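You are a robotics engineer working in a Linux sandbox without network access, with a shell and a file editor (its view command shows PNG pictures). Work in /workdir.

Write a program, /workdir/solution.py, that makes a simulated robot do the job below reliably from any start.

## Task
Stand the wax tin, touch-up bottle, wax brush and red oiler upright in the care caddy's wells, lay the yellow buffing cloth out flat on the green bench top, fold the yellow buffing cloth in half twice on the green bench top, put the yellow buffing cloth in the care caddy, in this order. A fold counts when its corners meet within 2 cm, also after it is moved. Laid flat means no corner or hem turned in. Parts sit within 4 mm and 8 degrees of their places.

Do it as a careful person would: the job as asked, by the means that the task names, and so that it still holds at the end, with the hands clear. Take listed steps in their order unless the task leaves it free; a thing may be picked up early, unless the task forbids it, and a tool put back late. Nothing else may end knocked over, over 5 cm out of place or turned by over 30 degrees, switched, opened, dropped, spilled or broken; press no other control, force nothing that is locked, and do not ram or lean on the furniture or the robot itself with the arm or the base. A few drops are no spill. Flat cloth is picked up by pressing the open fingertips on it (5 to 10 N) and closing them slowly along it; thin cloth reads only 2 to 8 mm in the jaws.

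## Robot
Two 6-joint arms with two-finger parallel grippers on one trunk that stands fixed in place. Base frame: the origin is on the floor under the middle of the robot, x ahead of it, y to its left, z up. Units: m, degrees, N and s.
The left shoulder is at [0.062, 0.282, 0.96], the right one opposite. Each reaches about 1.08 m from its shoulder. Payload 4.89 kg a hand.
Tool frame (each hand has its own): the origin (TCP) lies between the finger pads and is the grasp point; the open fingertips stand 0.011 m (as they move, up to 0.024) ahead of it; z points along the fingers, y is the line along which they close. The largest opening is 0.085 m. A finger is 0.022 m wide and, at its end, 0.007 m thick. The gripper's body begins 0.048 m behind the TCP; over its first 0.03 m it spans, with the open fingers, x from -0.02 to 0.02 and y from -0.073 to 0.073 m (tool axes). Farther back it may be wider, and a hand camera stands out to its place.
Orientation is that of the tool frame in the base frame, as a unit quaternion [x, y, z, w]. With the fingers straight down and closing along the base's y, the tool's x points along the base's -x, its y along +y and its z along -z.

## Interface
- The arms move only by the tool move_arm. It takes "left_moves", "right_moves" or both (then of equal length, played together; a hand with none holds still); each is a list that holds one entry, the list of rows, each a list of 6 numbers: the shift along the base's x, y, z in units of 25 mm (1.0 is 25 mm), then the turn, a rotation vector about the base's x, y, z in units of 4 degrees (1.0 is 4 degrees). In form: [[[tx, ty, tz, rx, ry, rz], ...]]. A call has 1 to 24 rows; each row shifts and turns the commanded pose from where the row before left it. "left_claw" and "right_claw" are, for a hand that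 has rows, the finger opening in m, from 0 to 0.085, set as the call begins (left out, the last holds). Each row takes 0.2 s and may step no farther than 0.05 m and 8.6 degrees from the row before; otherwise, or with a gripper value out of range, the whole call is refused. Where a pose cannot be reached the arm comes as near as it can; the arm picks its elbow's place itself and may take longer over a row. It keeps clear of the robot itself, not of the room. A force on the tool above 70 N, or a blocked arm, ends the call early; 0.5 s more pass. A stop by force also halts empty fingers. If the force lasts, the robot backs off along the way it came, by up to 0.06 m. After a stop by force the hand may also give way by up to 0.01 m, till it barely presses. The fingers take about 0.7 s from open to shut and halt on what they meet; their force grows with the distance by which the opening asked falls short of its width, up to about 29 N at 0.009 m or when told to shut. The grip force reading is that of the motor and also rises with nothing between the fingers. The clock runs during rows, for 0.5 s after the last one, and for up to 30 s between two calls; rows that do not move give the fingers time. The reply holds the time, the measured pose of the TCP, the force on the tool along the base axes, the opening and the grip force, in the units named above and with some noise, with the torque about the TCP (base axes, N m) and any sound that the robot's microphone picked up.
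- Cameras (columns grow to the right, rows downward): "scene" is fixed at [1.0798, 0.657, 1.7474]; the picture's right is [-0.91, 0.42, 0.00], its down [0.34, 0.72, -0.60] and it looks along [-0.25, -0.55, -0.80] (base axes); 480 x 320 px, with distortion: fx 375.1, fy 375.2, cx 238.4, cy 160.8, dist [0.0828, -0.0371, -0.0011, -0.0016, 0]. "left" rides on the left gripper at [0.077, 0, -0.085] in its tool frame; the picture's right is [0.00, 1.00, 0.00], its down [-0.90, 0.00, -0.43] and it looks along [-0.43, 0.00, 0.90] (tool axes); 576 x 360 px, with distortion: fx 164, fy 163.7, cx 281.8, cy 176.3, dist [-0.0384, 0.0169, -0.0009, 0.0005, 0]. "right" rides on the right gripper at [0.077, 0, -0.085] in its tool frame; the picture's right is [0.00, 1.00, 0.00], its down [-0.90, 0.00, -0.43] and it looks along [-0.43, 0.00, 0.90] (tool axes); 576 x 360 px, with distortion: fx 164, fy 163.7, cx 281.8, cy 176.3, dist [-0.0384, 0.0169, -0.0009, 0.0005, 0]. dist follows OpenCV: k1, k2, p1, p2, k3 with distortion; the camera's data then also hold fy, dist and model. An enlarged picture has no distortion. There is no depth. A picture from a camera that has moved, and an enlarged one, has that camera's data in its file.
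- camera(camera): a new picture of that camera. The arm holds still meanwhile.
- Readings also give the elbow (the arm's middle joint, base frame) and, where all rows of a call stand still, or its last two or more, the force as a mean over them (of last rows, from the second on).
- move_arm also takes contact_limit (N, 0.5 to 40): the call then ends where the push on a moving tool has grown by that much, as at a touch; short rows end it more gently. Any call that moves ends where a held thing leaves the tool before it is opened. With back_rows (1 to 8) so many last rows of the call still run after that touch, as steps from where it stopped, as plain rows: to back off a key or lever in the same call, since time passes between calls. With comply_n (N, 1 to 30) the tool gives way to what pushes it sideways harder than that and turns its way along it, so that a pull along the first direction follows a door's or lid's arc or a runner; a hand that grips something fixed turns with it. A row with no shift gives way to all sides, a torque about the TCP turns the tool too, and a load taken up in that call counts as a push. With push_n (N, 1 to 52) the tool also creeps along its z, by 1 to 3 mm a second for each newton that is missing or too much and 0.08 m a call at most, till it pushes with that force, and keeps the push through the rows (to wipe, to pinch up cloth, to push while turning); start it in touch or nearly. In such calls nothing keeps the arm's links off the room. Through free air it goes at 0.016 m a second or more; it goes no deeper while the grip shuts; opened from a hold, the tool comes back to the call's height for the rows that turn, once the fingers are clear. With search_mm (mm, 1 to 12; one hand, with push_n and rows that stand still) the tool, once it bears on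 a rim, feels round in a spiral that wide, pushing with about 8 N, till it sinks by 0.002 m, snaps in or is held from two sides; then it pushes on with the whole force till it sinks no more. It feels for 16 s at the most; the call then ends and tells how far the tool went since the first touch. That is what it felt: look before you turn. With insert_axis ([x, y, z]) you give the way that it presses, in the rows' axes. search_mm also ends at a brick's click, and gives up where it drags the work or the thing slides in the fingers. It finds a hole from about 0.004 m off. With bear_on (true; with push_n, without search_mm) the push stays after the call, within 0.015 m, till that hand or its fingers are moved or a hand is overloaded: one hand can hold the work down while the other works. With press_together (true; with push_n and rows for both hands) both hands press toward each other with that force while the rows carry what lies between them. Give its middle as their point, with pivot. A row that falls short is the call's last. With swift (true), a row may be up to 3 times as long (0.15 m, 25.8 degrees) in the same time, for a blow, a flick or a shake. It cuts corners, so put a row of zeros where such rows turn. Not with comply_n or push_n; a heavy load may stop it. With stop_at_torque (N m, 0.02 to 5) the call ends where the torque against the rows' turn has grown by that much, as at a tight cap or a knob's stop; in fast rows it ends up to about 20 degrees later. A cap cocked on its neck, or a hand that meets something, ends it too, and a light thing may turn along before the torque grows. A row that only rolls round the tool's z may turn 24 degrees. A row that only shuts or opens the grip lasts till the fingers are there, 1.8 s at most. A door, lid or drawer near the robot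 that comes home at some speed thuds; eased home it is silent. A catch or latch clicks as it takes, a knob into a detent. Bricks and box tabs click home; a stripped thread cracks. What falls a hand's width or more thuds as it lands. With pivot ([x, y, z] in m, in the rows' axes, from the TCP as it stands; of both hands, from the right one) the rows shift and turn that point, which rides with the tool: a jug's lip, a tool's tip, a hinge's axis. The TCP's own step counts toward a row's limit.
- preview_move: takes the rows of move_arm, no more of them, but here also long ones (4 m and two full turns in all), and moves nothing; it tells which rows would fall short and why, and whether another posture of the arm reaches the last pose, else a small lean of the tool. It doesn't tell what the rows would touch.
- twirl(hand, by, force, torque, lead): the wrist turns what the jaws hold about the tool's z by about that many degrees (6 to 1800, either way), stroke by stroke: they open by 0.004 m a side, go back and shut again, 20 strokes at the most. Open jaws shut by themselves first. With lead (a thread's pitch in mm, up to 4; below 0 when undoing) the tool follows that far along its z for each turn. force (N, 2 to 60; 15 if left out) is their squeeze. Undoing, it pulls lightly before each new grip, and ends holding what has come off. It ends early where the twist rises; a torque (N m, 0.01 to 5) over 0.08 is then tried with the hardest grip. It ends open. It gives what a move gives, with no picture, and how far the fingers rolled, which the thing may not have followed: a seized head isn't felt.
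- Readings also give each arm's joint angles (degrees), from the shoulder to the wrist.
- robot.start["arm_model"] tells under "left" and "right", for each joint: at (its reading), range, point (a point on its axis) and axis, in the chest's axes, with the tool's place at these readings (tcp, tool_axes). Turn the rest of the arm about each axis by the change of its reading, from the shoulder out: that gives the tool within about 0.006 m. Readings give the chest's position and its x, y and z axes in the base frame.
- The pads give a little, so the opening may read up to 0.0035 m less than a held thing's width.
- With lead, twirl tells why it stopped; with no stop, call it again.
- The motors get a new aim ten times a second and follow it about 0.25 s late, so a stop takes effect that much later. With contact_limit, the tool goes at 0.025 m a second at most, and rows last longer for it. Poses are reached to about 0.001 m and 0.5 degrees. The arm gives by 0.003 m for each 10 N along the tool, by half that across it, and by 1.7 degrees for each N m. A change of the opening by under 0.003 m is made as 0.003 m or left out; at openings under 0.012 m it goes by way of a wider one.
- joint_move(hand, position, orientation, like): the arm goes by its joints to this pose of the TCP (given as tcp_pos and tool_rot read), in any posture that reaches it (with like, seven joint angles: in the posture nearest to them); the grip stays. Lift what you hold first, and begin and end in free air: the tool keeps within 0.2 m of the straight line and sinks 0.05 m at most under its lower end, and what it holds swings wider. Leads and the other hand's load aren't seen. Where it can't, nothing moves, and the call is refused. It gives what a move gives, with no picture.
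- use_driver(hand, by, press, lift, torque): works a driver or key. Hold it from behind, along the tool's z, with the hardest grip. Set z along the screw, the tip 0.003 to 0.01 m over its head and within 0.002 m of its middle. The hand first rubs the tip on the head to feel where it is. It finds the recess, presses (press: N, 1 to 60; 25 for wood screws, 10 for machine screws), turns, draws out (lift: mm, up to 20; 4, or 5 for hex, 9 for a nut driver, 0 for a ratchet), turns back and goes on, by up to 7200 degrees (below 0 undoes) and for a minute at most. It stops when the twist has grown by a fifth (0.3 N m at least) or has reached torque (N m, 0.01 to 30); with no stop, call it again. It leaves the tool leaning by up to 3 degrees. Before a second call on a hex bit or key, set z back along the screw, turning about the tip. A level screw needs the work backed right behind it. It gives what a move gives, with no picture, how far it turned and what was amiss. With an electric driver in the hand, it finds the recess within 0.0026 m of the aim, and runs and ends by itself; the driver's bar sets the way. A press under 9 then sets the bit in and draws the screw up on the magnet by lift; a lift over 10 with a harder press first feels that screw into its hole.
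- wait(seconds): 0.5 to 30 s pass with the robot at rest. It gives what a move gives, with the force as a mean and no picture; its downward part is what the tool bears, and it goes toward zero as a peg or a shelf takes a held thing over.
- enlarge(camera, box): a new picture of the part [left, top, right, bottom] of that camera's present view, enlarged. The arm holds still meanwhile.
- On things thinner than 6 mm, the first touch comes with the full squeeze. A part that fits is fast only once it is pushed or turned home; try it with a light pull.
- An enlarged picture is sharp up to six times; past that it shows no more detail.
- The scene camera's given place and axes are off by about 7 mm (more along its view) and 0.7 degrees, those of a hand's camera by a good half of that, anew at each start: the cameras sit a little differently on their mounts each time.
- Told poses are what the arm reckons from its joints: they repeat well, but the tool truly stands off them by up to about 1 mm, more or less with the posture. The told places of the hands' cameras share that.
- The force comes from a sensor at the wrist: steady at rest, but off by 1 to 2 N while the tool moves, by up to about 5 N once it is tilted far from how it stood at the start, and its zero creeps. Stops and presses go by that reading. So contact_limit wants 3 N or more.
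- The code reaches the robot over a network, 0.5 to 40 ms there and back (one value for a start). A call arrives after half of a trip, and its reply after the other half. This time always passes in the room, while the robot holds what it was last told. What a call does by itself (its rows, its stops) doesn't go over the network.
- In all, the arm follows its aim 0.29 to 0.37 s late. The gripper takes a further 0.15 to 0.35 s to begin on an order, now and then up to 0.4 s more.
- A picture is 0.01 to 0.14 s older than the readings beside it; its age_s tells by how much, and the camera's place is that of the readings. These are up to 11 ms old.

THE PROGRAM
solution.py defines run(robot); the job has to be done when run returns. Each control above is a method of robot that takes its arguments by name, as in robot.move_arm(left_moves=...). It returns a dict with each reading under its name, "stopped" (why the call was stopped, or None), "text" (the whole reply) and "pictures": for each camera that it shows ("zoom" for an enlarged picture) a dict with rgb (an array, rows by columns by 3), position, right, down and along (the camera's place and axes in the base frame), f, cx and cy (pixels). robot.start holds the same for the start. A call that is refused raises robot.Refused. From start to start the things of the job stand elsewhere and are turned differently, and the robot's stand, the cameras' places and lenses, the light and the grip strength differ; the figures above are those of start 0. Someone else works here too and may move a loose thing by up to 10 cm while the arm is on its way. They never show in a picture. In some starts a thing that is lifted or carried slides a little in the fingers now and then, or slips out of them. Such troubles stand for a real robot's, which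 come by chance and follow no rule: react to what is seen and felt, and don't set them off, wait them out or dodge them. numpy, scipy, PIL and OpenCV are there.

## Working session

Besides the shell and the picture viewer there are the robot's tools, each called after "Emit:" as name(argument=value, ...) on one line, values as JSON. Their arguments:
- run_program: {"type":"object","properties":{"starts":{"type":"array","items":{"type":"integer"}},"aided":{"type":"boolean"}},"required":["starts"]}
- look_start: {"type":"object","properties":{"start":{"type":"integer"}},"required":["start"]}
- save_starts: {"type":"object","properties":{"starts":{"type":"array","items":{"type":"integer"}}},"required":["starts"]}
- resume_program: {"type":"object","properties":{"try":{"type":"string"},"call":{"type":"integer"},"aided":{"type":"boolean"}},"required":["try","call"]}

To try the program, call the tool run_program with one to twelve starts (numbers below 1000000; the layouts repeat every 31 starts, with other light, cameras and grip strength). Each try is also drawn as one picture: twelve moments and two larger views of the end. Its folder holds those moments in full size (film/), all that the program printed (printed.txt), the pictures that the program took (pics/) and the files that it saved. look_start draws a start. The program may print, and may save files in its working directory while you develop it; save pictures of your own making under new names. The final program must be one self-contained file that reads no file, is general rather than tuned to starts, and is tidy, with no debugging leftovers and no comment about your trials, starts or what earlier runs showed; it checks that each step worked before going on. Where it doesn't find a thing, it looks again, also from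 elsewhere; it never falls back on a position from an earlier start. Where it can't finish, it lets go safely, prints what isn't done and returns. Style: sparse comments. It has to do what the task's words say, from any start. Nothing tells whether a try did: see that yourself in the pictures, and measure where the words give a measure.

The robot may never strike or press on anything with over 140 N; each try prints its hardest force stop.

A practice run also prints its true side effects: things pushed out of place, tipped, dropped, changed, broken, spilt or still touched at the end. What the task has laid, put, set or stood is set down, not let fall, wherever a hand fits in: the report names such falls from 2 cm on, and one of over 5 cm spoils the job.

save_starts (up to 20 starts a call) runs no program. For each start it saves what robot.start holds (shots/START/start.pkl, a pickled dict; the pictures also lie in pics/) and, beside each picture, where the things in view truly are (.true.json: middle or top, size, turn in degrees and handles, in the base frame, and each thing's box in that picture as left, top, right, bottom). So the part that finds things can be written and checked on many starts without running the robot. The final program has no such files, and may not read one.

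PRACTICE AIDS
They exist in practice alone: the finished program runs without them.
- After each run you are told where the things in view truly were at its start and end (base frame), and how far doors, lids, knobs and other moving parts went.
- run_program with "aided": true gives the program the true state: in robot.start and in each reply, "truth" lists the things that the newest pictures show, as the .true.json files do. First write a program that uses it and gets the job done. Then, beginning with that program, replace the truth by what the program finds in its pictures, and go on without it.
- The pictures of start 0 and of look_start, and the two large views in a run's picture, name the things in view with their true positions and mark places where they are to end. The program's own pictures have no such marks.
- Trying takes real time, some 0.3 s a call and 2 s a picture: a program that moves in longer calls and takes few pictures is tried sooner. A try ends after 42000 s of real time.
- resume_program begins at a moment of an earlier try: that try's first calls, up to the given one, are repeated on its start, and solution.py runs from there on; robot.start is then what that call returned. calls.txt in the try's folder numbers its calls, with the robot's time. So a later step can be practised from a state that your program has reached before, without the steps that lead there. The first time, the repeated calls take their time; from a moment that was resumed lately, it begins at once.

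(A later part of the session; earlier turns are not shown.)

View /workdir/dev/m.png

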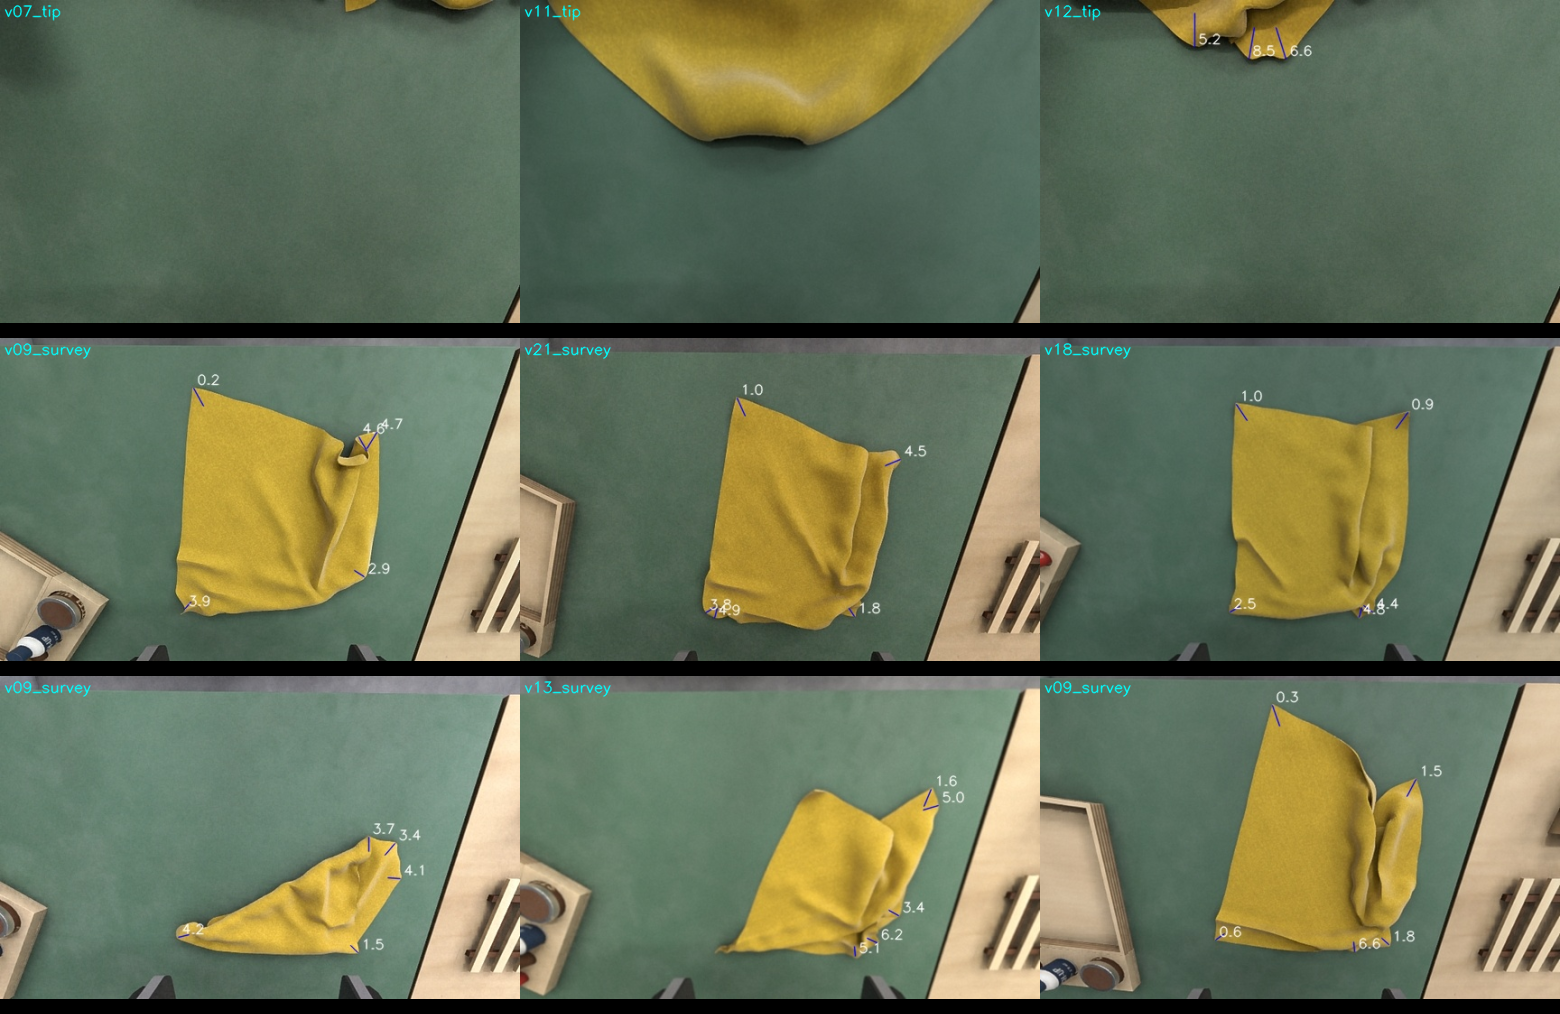

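```bash
cd /workdir; ls; ls src dev; wc src/*.py
```

```text
dev
pics
runs
shots
solution.py
src
start0
dev:
aided_items.py
air0.py
att.py
build.sh
cl.sh
cloth0.py
data.py
devlib.py
e1.py
e2.py
e3.py
e4.py
e5.py
e6.py
e7.py
ed.py
guard.py
guard2.py
h_cloth_v1.py
h_cloth_v2.py
h_cloth_v3.py
h_cloth_v4.py
i_fold_v1.py
i_fold_v2.py
i_fold_v3.py
i_fold_v4.py
i_fold_v5.py
i_fold_v6.py
lg.sh
lib0.py
lib0r.py
lib1.py
m.png
mk1.py
mk2.py
mk3.py
mk4.py
mk5.py
mock.py
mont.py
olditems.py
overview.py
r0.png
r16.png
r2.png
r3.png
scenes0.png
scenes1.png
sm.sh
sm3.sh
src_030
stubs.py
t1.py
t10.py
t11.py
t12.py
t13.py
t14.py
t15.py
t16.py
t17.py
t18.py
t19.py
t2.py
t20.py
t21.py
t22.py
t23.py
t24.py
t25.py
t26.py
t3.py
t30.py
t31.py
t32.py
t33.py
t34.py
t4.py
t5.py
t6.py
t7.py
t8.py
t9.py
util.py
x1.py
x10.py
x11.py
x12.py
x13.py
x2.py
x3.py
x4.py
x5.py
x6.py
x7.py
x8.py
x8lib.py
x9.py

src:
a_base.py
b_arm.py
c_view.py
d_rig.py
e_see.py
f_items.py
g_clothsee.py
h_cloth.py
i_fold.py
z_run.py
   78   239  1897 src/a_base.py
  125   802  4844 src/b_arm.py
  123   723  5430 src/c_view.py
  228  1258 11006 src/d_rig.py
  285  1962 15309 src/e_see.py
  310  1838 14815 src/f_items.py
   97   577  4282 src/g_clothsee.py
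  380  2307 17836 src/h_cloth.py
  160  1270  8898 src/i_fold.py
   76   278  2565 src/z_run.py
 1862 11254 86882 total
```

```bash
cd /workdir; cat src/a_base.py src/b_arm.py src/c_view.py src/d_rig.py
```

```text
"""Fill the care caddy: stand four items in its wells, then spread, fold and stow the cloth."""
from collections import namedtuple
from contextlib import suppress
from itertools import product

import cv2
import numpy as np
from scipy.ndimage import gaussian_filter1d, minimum_filter1d
from scipy.optimize import minimize
from scipy.spatial.transform import Rotation

BENCH_Z = 0.74
RIM_Z, FLOOR_Z = BENCH_Z + 0.026, BENCH_Z + 0.006
UP = np.array([0., 0., 1.])
SIDE = {'left': 1, 'right': -1}
OTHER = {'left': 'right', 'right': 'left'}


class Trouble(Exception):
    """A step did not go as planned."""


# ---------------------------------------------------------------- geometry

def vec(*a):
    return np.array(a, float)


def norm(v):
    return np.linalg.norm(v, axis=-1)


def unit(v):
    return v / (norm(v)[..., None] + 1e-12)


def heading(deg):
    a = np.radians(deg)
    return np.stack([np.cos(a), np.sin(a), 0 * a], -1)


def azimuth(v):
    return float(np.degrees(np.arctan2(v[1], v[0])))


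def angle(a, b):
    return np.degrees(np.arccos(np.clip((unit(a) * unit(b)).sum(-1), -1, 1)))


def wrap(a, period=360.):
    return (a + period / 2) % period - period / 2


def turn(axis, deg):
    return Rotation.from_rotvec(unit(axis) * np.radians(deg)).as_matrix()


def above(p, height):
    return vec(p[0], p[1], BENCH_Z + height)


def grid(*axes):
    return np.stack(np.meshgrid(*axes, indexing='ij'), -1)


def span(reach, step):
    n = int(round(reach / step))
    return np.arange(-n, n + 1) * step


def cube(centre, *half):
    return centre + grid(*[(-h, h) for h in half]).reshape(-1, len(half))


def tool(yaw=0., lean=0., toward=None):
    """Fingers down with the camera behind heading yaw, then leant to point toward a heading."""
    toward = yaw if toward is None else toward
    return turn(heading(toward - 90), lean) @ turn(UP, yaw) @ np.diag([-1., 1., -1.])


# ---------------------------------------------------------------- arm model

JOINT_RANGE = vec([-164, 164], [-89, 106], [0, 158], [-60, 267], [16, 164], [-170, 170])


def shoulder(hand):
    return vec(0.06, SIDE[hand] * 0.42, 0.96)


def tip(opening):
    """How far the fingertips stand ahead of the TCP."""
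    return np.sqrt(0.057 ** 2 - (opening / 2 - 0.006) ** 2) - 0.033


def cross(a, b):
    return vec(a[1] * b[2] - a[2] * b[1], a[2] * b[0] - a[0] * b[2], a[0] * b[1] - a[1] * b[0])


def joints(hand, pose):
    """Joint angles of the elbow-up posture, the left arm mirrored; None if out of reach."""
    p, R = pose
    mirror = vec(1, -SIDE[hand], 1)
    z, x = R[:, 2] * mirror, R[:, 0] * mirror
    wrist = (p - shoulder(hand)) * mirror - 0.2421 * z
    radius = np.hypot(wrist[0], wrist[1])
    if radius < 0.15:
        return None
    q1 = azimuth(wrist) - np.degrees(np.arcsin(0.134 / radius))
    out, across = heading(q1), heading(q1 + 90)
    link = unit(cross(z, across))
    u, h = (wrist - 0.1 * link) @ out, (wrist - 0.1 * link)[2]
    c = (u * u + h * h - 0.425 ** 2 - 0.392 ** 2) / (2 * 0.425 * 0.392)
    if abs(c) > 1:
        return None
    q3 = np.arccos(c)
    q2 = np.arctan2(u, h) - np.arctan2(0.392 * np.sin(q3), 0.425 + 0.392 * c)
    q4 = q2 + q3 + np.arctan2(link[2], link @ out)
    q5 = np.arccos(np.clip(z @ across, -1, 1))
    q6 = np.arctan2(cross(x, link) @ z, -link @ x)
    return np.r_[q1, np.degrees([q2, q3, q4, q5, q6])]


def reachable(hand, pose, bend=16., slack=0.):
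    q = joints(hand, pose)
    return q is not None and q[2] > bend and bool(
        np.all((q > JOINT_RANGE[:, 0] - slack) & (q < JOINT_RANGE[:, 1] + slack)))


def radial(hand, p):
    """The heading of the arm's plane when the hand is over p."""
    d = (p - shoulder(hand))[:2]
    return azimuth(d) + SIDE[hand] * np.degrees(np.arcsin(0.134 / max(norm(d), 0.2)))


def attitude(hand, pose):
    """Yaw, unwrapped to the wrist's range, and the lean as a level vector."""
    p, R = pose
    lean, toward = angle(R[:, 2], -UP), azimuth(R[:, 2])
    yaw = azimuth(turn(heading(toward - 90), -lean) @ R[:, 1]) - 90
    middle = radial(hand, p - 0.2421 * R[:, 2])
    return middle + wrap(yaw - middle), lean * heading(toward)


def blend(hand, a, b, steps):
    """Poses from a to b: the fingertips go straight and the wrist never winds past its end."""
    (yaw0, lean0), (yaw1, lean1) = attitude(hand, a), attitude(hand, b)
    start, end = a[0] + .02 * a[1][:, 2], b[0] + .02 * b[1][:, 2]
    upright = norm(a[1][2] - b[1][2]) < .03
    poses = []
    for t in np.arange(1, steps + 1) / steps:
        if upright:
            lean = turn(UP, t * (yaw1 - yaw0)) @ ((1 - t) * lean0 + t * turn(UP, yaw0 - yaw1) @ lean1)
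        else:
            lean = (1 - t) * lean0 + t * lean1
        R = tool(yaw0 + t * (yaw1 - yaw0), norm(lean), azimuth(lean))
        poses.append((start + t * (end - start) - .02 * R[:, 2], R))
    return poses


def shifted(pose, by):
    return pose[0] + by, pose[1]


def pointing(hand, point, yaw, least=0):
    """The least leant pose that brings the shut fingertips to a point."""
    for lean in range(least, 80, 2):
        R = tool(yaw, lean, radial(hand, point))
        pose = point - tip(0) * R[:, 2], R
        if reachable(hand, pose, 24):
            return pose
    raise Trouble(f'the {hand} hand cannot reach {point.round(2)}')


def hand_balls(opening):
    """Balls (x, y, z, radius) that cover the gripper, its camera and the wrist, in tool axes."""
    y, z = opening / 2, tip(opening)
    balls = [(0, 0, -.075, .03), (0, 0, -.12, .04), (0, 0, -.18, .04), (0, 0, -.25, .05),
             (.082, 0, -.096, .021), (-.042, 0, -.097, .026)]
    for s in (-1, 1):
        balls += [(0, s * (.035 + y * .6), -.045, .016), (0, s * .058, -.07, .018)]
        for x in (-1, 1):
            balls += [(x * .0075, s * (y + .0035), z - .0035, .0035), (x * .008, s * (y + .022), z - .053, .011)]
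            balls += [(x * .004, s * (y + .007), z - back, .008) for back in (.013, .025, .037)]
    return np.array(balls)


def arm_balls(hand, pose, opening):
    balls = hand_balls(opening)
    balls[:, :3] = pose[0] + balls[:, :3] @ pose[1].T
    q = joints(hand, pose)
    if q is None:
        return balls
    out, across = heading(-SIDE[hand] * q[0]), heading(-SIDE[hand] * (q[0] + 90))
    upper, fore = np.radians([q[1], q[1] + q[2]])
    elbow = shoulder(hand) + .425 * (np.sin(upper) * out + np.cos(upper) * UP)
    wrist = elbow + .392 * (np.sin(fore) * out + np.cos(fore) * UP)
    links = [(*(elbow + k * (wrist - elbow)), .045) for k in (.2, .4, .6, .8)]
    links += [(*(wrist + k * across), .048) for k in (-.02, .06, .14)]
    return np.vstack([balls, links, (*elbow, .07)])


def gap(a, b):
    return (norm(a[:, None, :3] - b[:, :3]) - a[:, 3:] - b[:, 3]).min()


# ---------------------------------------------------------------- pictures

COLOURS = {
    'green': ((0, 0, -.1), (.09, .09, .9)),
    'wood': ((.35, -.03, .4), (.07, .07, .9)),
    'yellow': ((.42, -.68, 0), (.13, .25, .9)),
    'red': ((1.15, 0, -.4), (.4, .12, .9)),
    'white': ((.23, .13, .5), (.09, .07, .7)),
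    'navy': ((.03, .36, -.5), (.12, .13, .7)),
    'lid': ((.53, -.06, -.2), (.07, .06, .7)),
    'brown': ((.53, -.18, -.65), (.16, .08, .7)),
    'gold': ((.38, -.78, -.4), (.22, .3, .7)),
    'tan': ((.35, -.12, .3), (.06, .06, .9)),
}


class View:
    """A picture with its camera model."""

    def __init__(self, data, green=0.):
        self.rgb, self.green, self.hidden = data['rgb'], green, False
        self.pos = np.array(data['position'], float)
        self.axes = np.array([data['right'], data['down'], data['along']], float)
        self.focal = vec(data['f'], data.get('fy', data['f']))
        self.centre = vec(data['cx'], data['cy'])
        self.dist = np.array(data.get('dist', np.zeros(5)), float)
        self.size = np.array(self.rgb.shape[1::-1])

    def corrected(self, mount):
        """Apply a mounting error, given as shift and turn in the camera's own axes."""
        self.pos = self.pos + mount[:3] @ self.axes
        self.axes = Rotation.from_rotvec(mount[3:]).as_matrix().T @ self.axes
        return self

    def px(self, points):
        c = (points - self.pos) @ self.axes.T
        depth = np.maximum(c[..., 2], 1e-3)
        x, y = np.clip(c[..., 0] / depth, -3, 3), np.clip(c[..., 1] / depth, -3, 3)
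        k1, k2, p1, p2, _ = self.dist
        rr = np.minimum(x * x + y * y, 2 * ((self.size / self.focal / 2) ** 2).sum())
        gain = 1 + rr * (k1 + rr * k2)
        uv = np.stack([x * gain + 2 * p1 * x * y + p2 * (rr + 2 * x * x),
                       y * gain + 2 * p2 * x * y + p1 * (rr + 2 * y * y)], -1)
        return np.where(c[..., 2:] > 1e-3, uv * self.focal + self.centre, -1e4)

    def ray(self, uv):
        K = np.array([[self.focal[0], 0, self.centre[0]], [0, self.focal[1], self.centre[1]], [0, 0, 1]])
        xy = cv2.undistortPoints(np.asarray(uv, float).reshape(-1, 1, 2), K, self.dist)[:, 0]
        return unit(np.c_[xy, np.ones(len(xy))] @ self.axes)

    def on(self, uv, z):
        d = self.ray(uv)
        return self.pos + d * (z - self.pos[2]) / np.minimum(d[:, 2:], -0.05)

    def logs(self, blur=1.):
        return np.log(cv2.GaussianBlur(self.rgb.astype(np.float32), (0, 0), blur) + 4)

    def tints(self, blur=1.):
        """Log red/green, log blue/green and log brightness, less those of the bench top."""
        return (self.logs(blur) @ vec((1, 0, 1 / 3), (-1, -1, 1 / 3), (0, 1, 1 / 3)) - self.green).astype(np.float32)

    def match(self, colour):
        mean, spread = COLOURS[colour]
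        return np.exp(-.5 * (((self.tints() - mean) / spread) ** 2).sum(-1)).astype(np.float32)

    def shows(self, points):
        uv = self.px(points)
        return np.all((uv > 1) & (uv < self.size - 2), -1)


def sample(image, uv, outside=0.):
    """Bilinear lookup of an image at an array of pixel positions."""
    flat = uv.reshape(-1, 2).astype(np.float32)
    padded = np.resize(flat, (-(-len(flat) // 1024), 1024, 2))
    values = cv2.remap(image, padded, None, cv2.INTER_LINEAR, borderValue=(outside,) * 4)
    return values.reshape(-1, *image.shape[2:])[:len(flat)].reshape(uv.shape[:-1] + image.shape[2:])


def segment(a, b, n):
    return np.asarray(a) + np.linspace(0.1, 0.9, n)[:, None] * (np.asarray(b) - a)


def image_normals(view, points, tangents):
    t = unit(view.px(points + 1e-4 * tangents) - view.px(points))
    return np.stack([t[:, 1], -t[:, 0]], -1)


def pad_edges(opening):
    """Points and tangents on the outline of both finger pads, in tool axes, dark side to the left."""
    y, z = opening / 2, tip(opening)
    x = .0095
    corners = np.array([(x, y + .0065, z - .004), (x, y + .0065, z), (x, y, z), (-x, y, z), (-x, y, z - .035)])
    points, tangents = [], []
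    for s in (1, -1):
        for a, b, n in zip(corners * (1, s, 1), corners[1:] * (1, s, 1), (2, 12, 16, 12)):
            points.append(segment(a, b, n))
            tangents.append(np.tile(unit(b - a) * s, (n, 1)))
    return np.vstack(points), np.vstack(tangents)


def mount_error(view, pose, opening):
    """Find how a hand camera really sits from where it shows the open finger pads."""
    p, R = pose
    points, tangents = pad_edges(opening)
    points = p + points @ R.T
    normals = image_normals(view, points, tangents @ R.T)
    pixel = view.focal[0] / 164

    def contrast(shifts, roll, grey, width):
        moved = view.pos + (points - view.pos - shifts[..., None, :] @ view.axes) @ turn(view.axes[2], roll)
        uv = view.px(moved)
        step = sample(grey, uv - normals * width) - sample(grey, uv + normals * width)
        return np.clip(step, -.2, .8).mean(-1)

    shifts = grid(*[span(.009, .00075)] * 3).reshape(-1, 3)
    start = shifts[np.argmax(contrast(shifts, 0, view.logs(.7 * pixel).mean(2), 1.5 * pixel))]
    grey = cv2.GaussianBlur(view.rgb.astype(np.float32).mean(2), (0, 0), .8)
    grey /= 2 * np.median(grey)
    best = minimize(lambda x: .002 * x[3] ** 2 - contrast(x[:3] / 1000, x[3], grey, 1.), np.r_[start * 1000, 0],
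                    method='Powell', options=dict(xtol=.02, ftol=1e-4))
    return np.r_[best.x[:3] / 1000, 0, 0, np.radians(best.x[3])], -best.fun


# ---------------------------------------------------------------- the room and the robot

BENCH_SIZE = (.65, 1.04)
CADDY_HALF = vec(.112, .15)
WELL_ROW, TRAY_ROW, TRAY_HALF = .11, -.038, .106
Item = namedtuple('Item', 'radius height well bore grips')
ITEMS = {
    'wax tin': Item(.028, .041, -.0747, .029, (.025,)),
    'touch-up bottle': Item(.018, .086, -.0075, .019, (.030, .042)),
    'wax brush': Item(.013, .083, .0451, .0142, (.027, .044)),
    'red oiler': Item(.011, .084, .0911, .012, (.027, .036)),
}


def in_caddy(caddy, u, w, z):
    return vec(caddy[0], caddy[1], z) + u * heading(caddy[2]) + w * heading(caddy[2] + 90)


class World:
    """What is known of the bench, the caddy (x, y, yaw) and the things that stand about."""

    def __init__(self):
        self.front, self.back, self.right, self.left = .5, 1.2, -.6, .6
        self.caddy = None
        self.feet, self.axes, self.posts, self.seated = {}, {}, {}, set()
        self.surveys = 0

    def raster(self, step, heights):
        return grid(np.arange(self.front, self.back, step), np.arange(self.right, self.left + .04, step), heights)

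    def place(self, name, foot, axis=UP):
        radius, height = ITEMS[name][:2]
        self.feet[name], self.axes[name] = foot, axis
        self.posts[name] = [(x, y, radius, z + radius * norm(axis[:2]))
                            for x, y, z in foot + np.linspace(0, height, 5)[:, None] * axis]

    def caddy_local(self, points):
        return (points - in_caddy(self.caddy, 0, 0, 0)) @ heading(self.caddy[2] + vec(0, 90)).T

    def caddy_distance(self, points):
        return (np.abs(self.caddy_local(points)) - CADDY_HALF).max(-1)

    def tray_distance(self, points):
        return np.abs(self.caddy_local(points) - (0, TRAY_ROW)).max(-1) - TRAY_HALF

    def standing(self, skip=()):
        """Rows of x, y, radius and top for all that stands about."""
        return np.array([(9, 9, 0, 0)] + [post for name, posts in self.posts.items() if name not in skip for post in posts])

    def clearance(self, balls, skip=()):
        """Least distance of the balls from the room; fingertips may touch the bench."""
        P, r = balls[:, :3], balls[:, 3]
        finger = r < .01

        def solid(sideways, top):
            over = P[:, 2] - top
            return np.where((sideways > 0) & (over > 0), np.hypot(sideways, over), np.maximum(sideways, over))

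        beside = self.front - P[:, 0]
        distances = [P[:, 1] - self.right + .02, self.back - P[:, 0], solid(beside, BENCH_Z - .02 * finger),
                     solid(np.maximum(beside, self.left + .07 - P[:, 1]), BENCH_Z + .07)]
        if self.caddy is not None and 'caddy' not in skip:
            distances.append(solid(np.maximum(self.caddy_distance(P), -self.tray_distance(P)), RIM_Z - .008 * finger))
        posts = self.standing(skip)
        distances.append(solid(norm(P[:, :2] - posts[:, None, :2]) - posts[:, 2:3], posts[:, 3:]).min(0))
        return (np.array(distances) - r).min()


def well(world, name):
    return in_caddy(world.caddy, ITEMS[name].well, WELL_ROW, FLOOR_Z)


def distance_to_posts(world, points, name):
    posts = world.standing([name])
    return (norm(points[..., None, :2] - posts[:, :2]) - posts[:, 2]).min(-1)


class Rig:
    """The robot, with every path checked before it is run and every arrival after."""

    def __init__(self, robot):
        self.robot, self.now = robot, robot.start
        self.world = World()
        self.mount = {name: np.zeros(6) for name in ('scene', 'left', 'right')}
        self.green = dict.fromkeys(self.mount, 0.)
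        self.lens = robot.start['pictures']

    def call(self, control, **arguments):
        try:
            reply = getattr(self.robot, control)(**arguments)
        except self.robot.Refused as refusal:
            raise Trouble(f'{control} was refused: {refusal}')
        if 'left_tcp_pos' in reply:
            self.now = reply
        trace(self, control, reply)  #DEV
        return reply

    def pose(self, hand):
        return np.array(self.now[hand + '_tcp_pos']), Rotation.from_quat(self.now[hand + '_tool_rot']).as_matrix()

    def width(self, hand):
        return self.now[hand + '_grip_width']

    def tips(self, hand):
        p, R = self.pose(hand)
        return p + tip(self.width(hand)) * R[:, 2]

    def yaw(self, hand):
        return attitude(hand, self.pose(hand))[0]

    def track(self, paths, speed, starts=None):
        """Cut the legs of the hands' paths into rows that the robot accepts."""
        track = {hand: [starts[hand] if starts else self.pose(hand)] for hand in paths}
        for leg in range(max(map(len, paths.values()))):
            goals = {hand: path[min(leg, len(path) - 1)] for hand, path in paths.items()}
            steps = 1
            while True:
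                poses = {hand: [track[hand][-1]] + blend(hand, track[hand][-1], goals[hand], steps) for hand in paths}
                rows = np.vstack([self.rows(p) for p in poses.values()])
                excess = max(norm(rows[:, :3]).max() * .125 / speed, norm(rows[:, 3:]).max() / 2.1)
                if excess <= 1 and (steps > 1 or excess < .9):
                    break
                steps = max(steps + 1, int(steps * excess))
            for hand in paths:
                track[hand] += poses[hand][1:]
        return track

    @staticmethod
    def rows(poses):
        return np.array([np.r_[(q - p) / .025, Rotation.from_matrix(Q @ R.T).as_rotvec(degrees=True) / 4]
                         for (p, R), (q, Q) in zip(poses, poses[1:])])

    def fault(self, track, claw=None, skip=()):
        """Why a track must not be run, or None. It may start closer to things than it may come."""
        opening = {hand: max(self.width(hand), (claw or {}).get(hand, 0)) for hand in SIDE}
        balls = {hand: arm_balls(hand, self.pose(hand), opening[hand]) for hand in SIDE}
        least_gap = min(.012, gap(*balls.values()) - .003)
        least = {hand: min(.001, self.world.clearance(balls[hand], skip) - .002) for hand in track}
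        for poses in list(zip(*track.values()))[1:]:
            for hand, pose in zip(track, poses):
                if not reachable(hand, pose, 4, 4):
                    return f'the {hand} hand would leave its reach at {pose[0].round(2)}'
                balls[hand] = arm_balls(hand, pose, opening[hand])
                if self.world.clearance(balls[hand], skip) < least[hand]:
                    return f'the {hand} arm would touch something at {pose[0].round(2)}'
            if gap(*balls.values()) < least_gap:
                return f'the arms would meet at {poses[0][0].round(2)}'

    def move(self, paths, speed=.24, claw=None, rest=0, skip=(), touch=None, **options):
        """Run paths (lists of poses). With touch, stop at that force and tell whether it came."""
        track = self.track(paths, speed)
        fault = self.fault(track, claw, skip)
        if fault:
            raise Trouble(fault)
        rows = {hand: self.rows(poses).tolist() + [[0.] * 6] * rest for hand, poses in track.items()}
        options.update({hand + '_claw': min(float(opening), .085) for hand, opening in (claw or {}).items()})
        if touch:
            options['contact_limit'] = touch
        for first in range(0, len(next(iter(rows.values()))), 24):
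            moves = {hand + '_moves': [rows[hand][first:first + 24]] for hand in rows}
            stopped = self.call('move_arm', **moves, **options)['stopped']
            if stopped and touch and 'left the tool' not in stopped and 'passed its limit' not in stopped:
                return True
            if stopped:
                raise Trouble(stopped)
            for hand, poses in track.items():
                p, R = poses[min(first + 24, len(poses) - 1)]
                if norm(self.pose(hand)[0] - p) > .012 or np.trace(self.pose(hand)[1] @ R.T) < 2.99:
                    raise Trouble(f'the {hand} hand did not arrive')
        return False

    def reach(self, hand, pose, opening):
        """Bring an empty hand to a pose, by a detour if the other arm is in the way."""
        away = unit((pose[0] - self.pose(OTHER[hand])[0]) * (1, 1, 0))
        home = unit((shoulder(hand) - pose[0]) * (1, 1, 0))
        paths = [[pose]] + [[shifted(pose, far * way + .03 * UP), pose]
                            for far in (.1, .2, .3) for way in (unit(away + home), away, home)]
        claw = {hand: opening}
        path = next((path for path in paths if not self.fault(self.track({hand: path}, .24), claw)), paths[0])
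        self.move({hand: path}, claw=claw)

    def still(self, claw, rows=2, **options):
        """Set the fingers while the hands stay where they are."""
        for hand, opening in claw.items():
            options.update({hand + '_moves': [[[0.] * 6] * rows], hand + '_claw': min(float(opening), .085)})
        return self.call('move_arm', **options)

    def rise(self, hands, height, **options):
        """Draw the fingertips straight up to a height over the bench."""
        paths = {}
        for hand in hands:
            goal = above(self.tips(hand), height)
            if goal[2] > self.tips(hand)[2] + .004:
                pose = shifted(self.pose(hand), goal - self.tips(hand))
                paths[hand] = [pose if reachable(hand, pose, 9, 2) else pointing(hand, goal, self.yaw(hand))]
        if paths:
            self.move(paths, **options)

    def picture(self, camera, points=None):
        """A picture of the whole view, or enlarged to the given points."""
        if points is None:
            return View(self.call('camera', camera=camera)['pictures'][camera], self.green[camera]).corrected(self.mount[camera])
        whole = View(self.lens[camera])
        if camera != 'scene':
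            p, R = self.pose(camera)
            whole.pos, whole.axes = p + R @ (.077, 0, -.085), vec((0, 1, 0), (-.903, 0, -.43), (-.43, 0, .903)) @ R.T
        uv = whole.corrected(self.mount[camera]).px(points)
        low = np.clip(np.floor(uv.min(0)), 0, whole.size - 24)
        high = np.clip(np.ceil(uv.max(0)), low + 24, whole.size)
        reply = self.call('enlarge', camera=camera, box=[int(n) for n in (*low, *high)])
        return View(reply['pictures']['zoom'], self.green[camera]).corrected(self.mount[camera])

    def calibrate(self, hand):
        p, R = self.pose(hand)
        self.mount[hand] = np.zeros(6)
        view = self.picture(hand, p + cube(vec(0, 0, -.006), .026, .062, .02) @ R.T)
        self.mount[hand], contrast = mount_error(view, (p, R), min(self.width(hand), .085))
        note('mount', hand, (self.mount[hand] * 1000).round(1), round(contrast, 2))  #DEV
        return contrast > .1

    def park(self, *hands):
        self.rise(hands, .14)
        for hand in hands:
            pose = pointing(hand, vec(.47, .56, 1.02) if hand == 'left' else vec(.52, -.36, 1.02), 0)
            if norm(self.pose(hand)[0] - pose[0]) > .01 or self.width(hand) < .08:
                self.reach(hand, pose, .085)
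```

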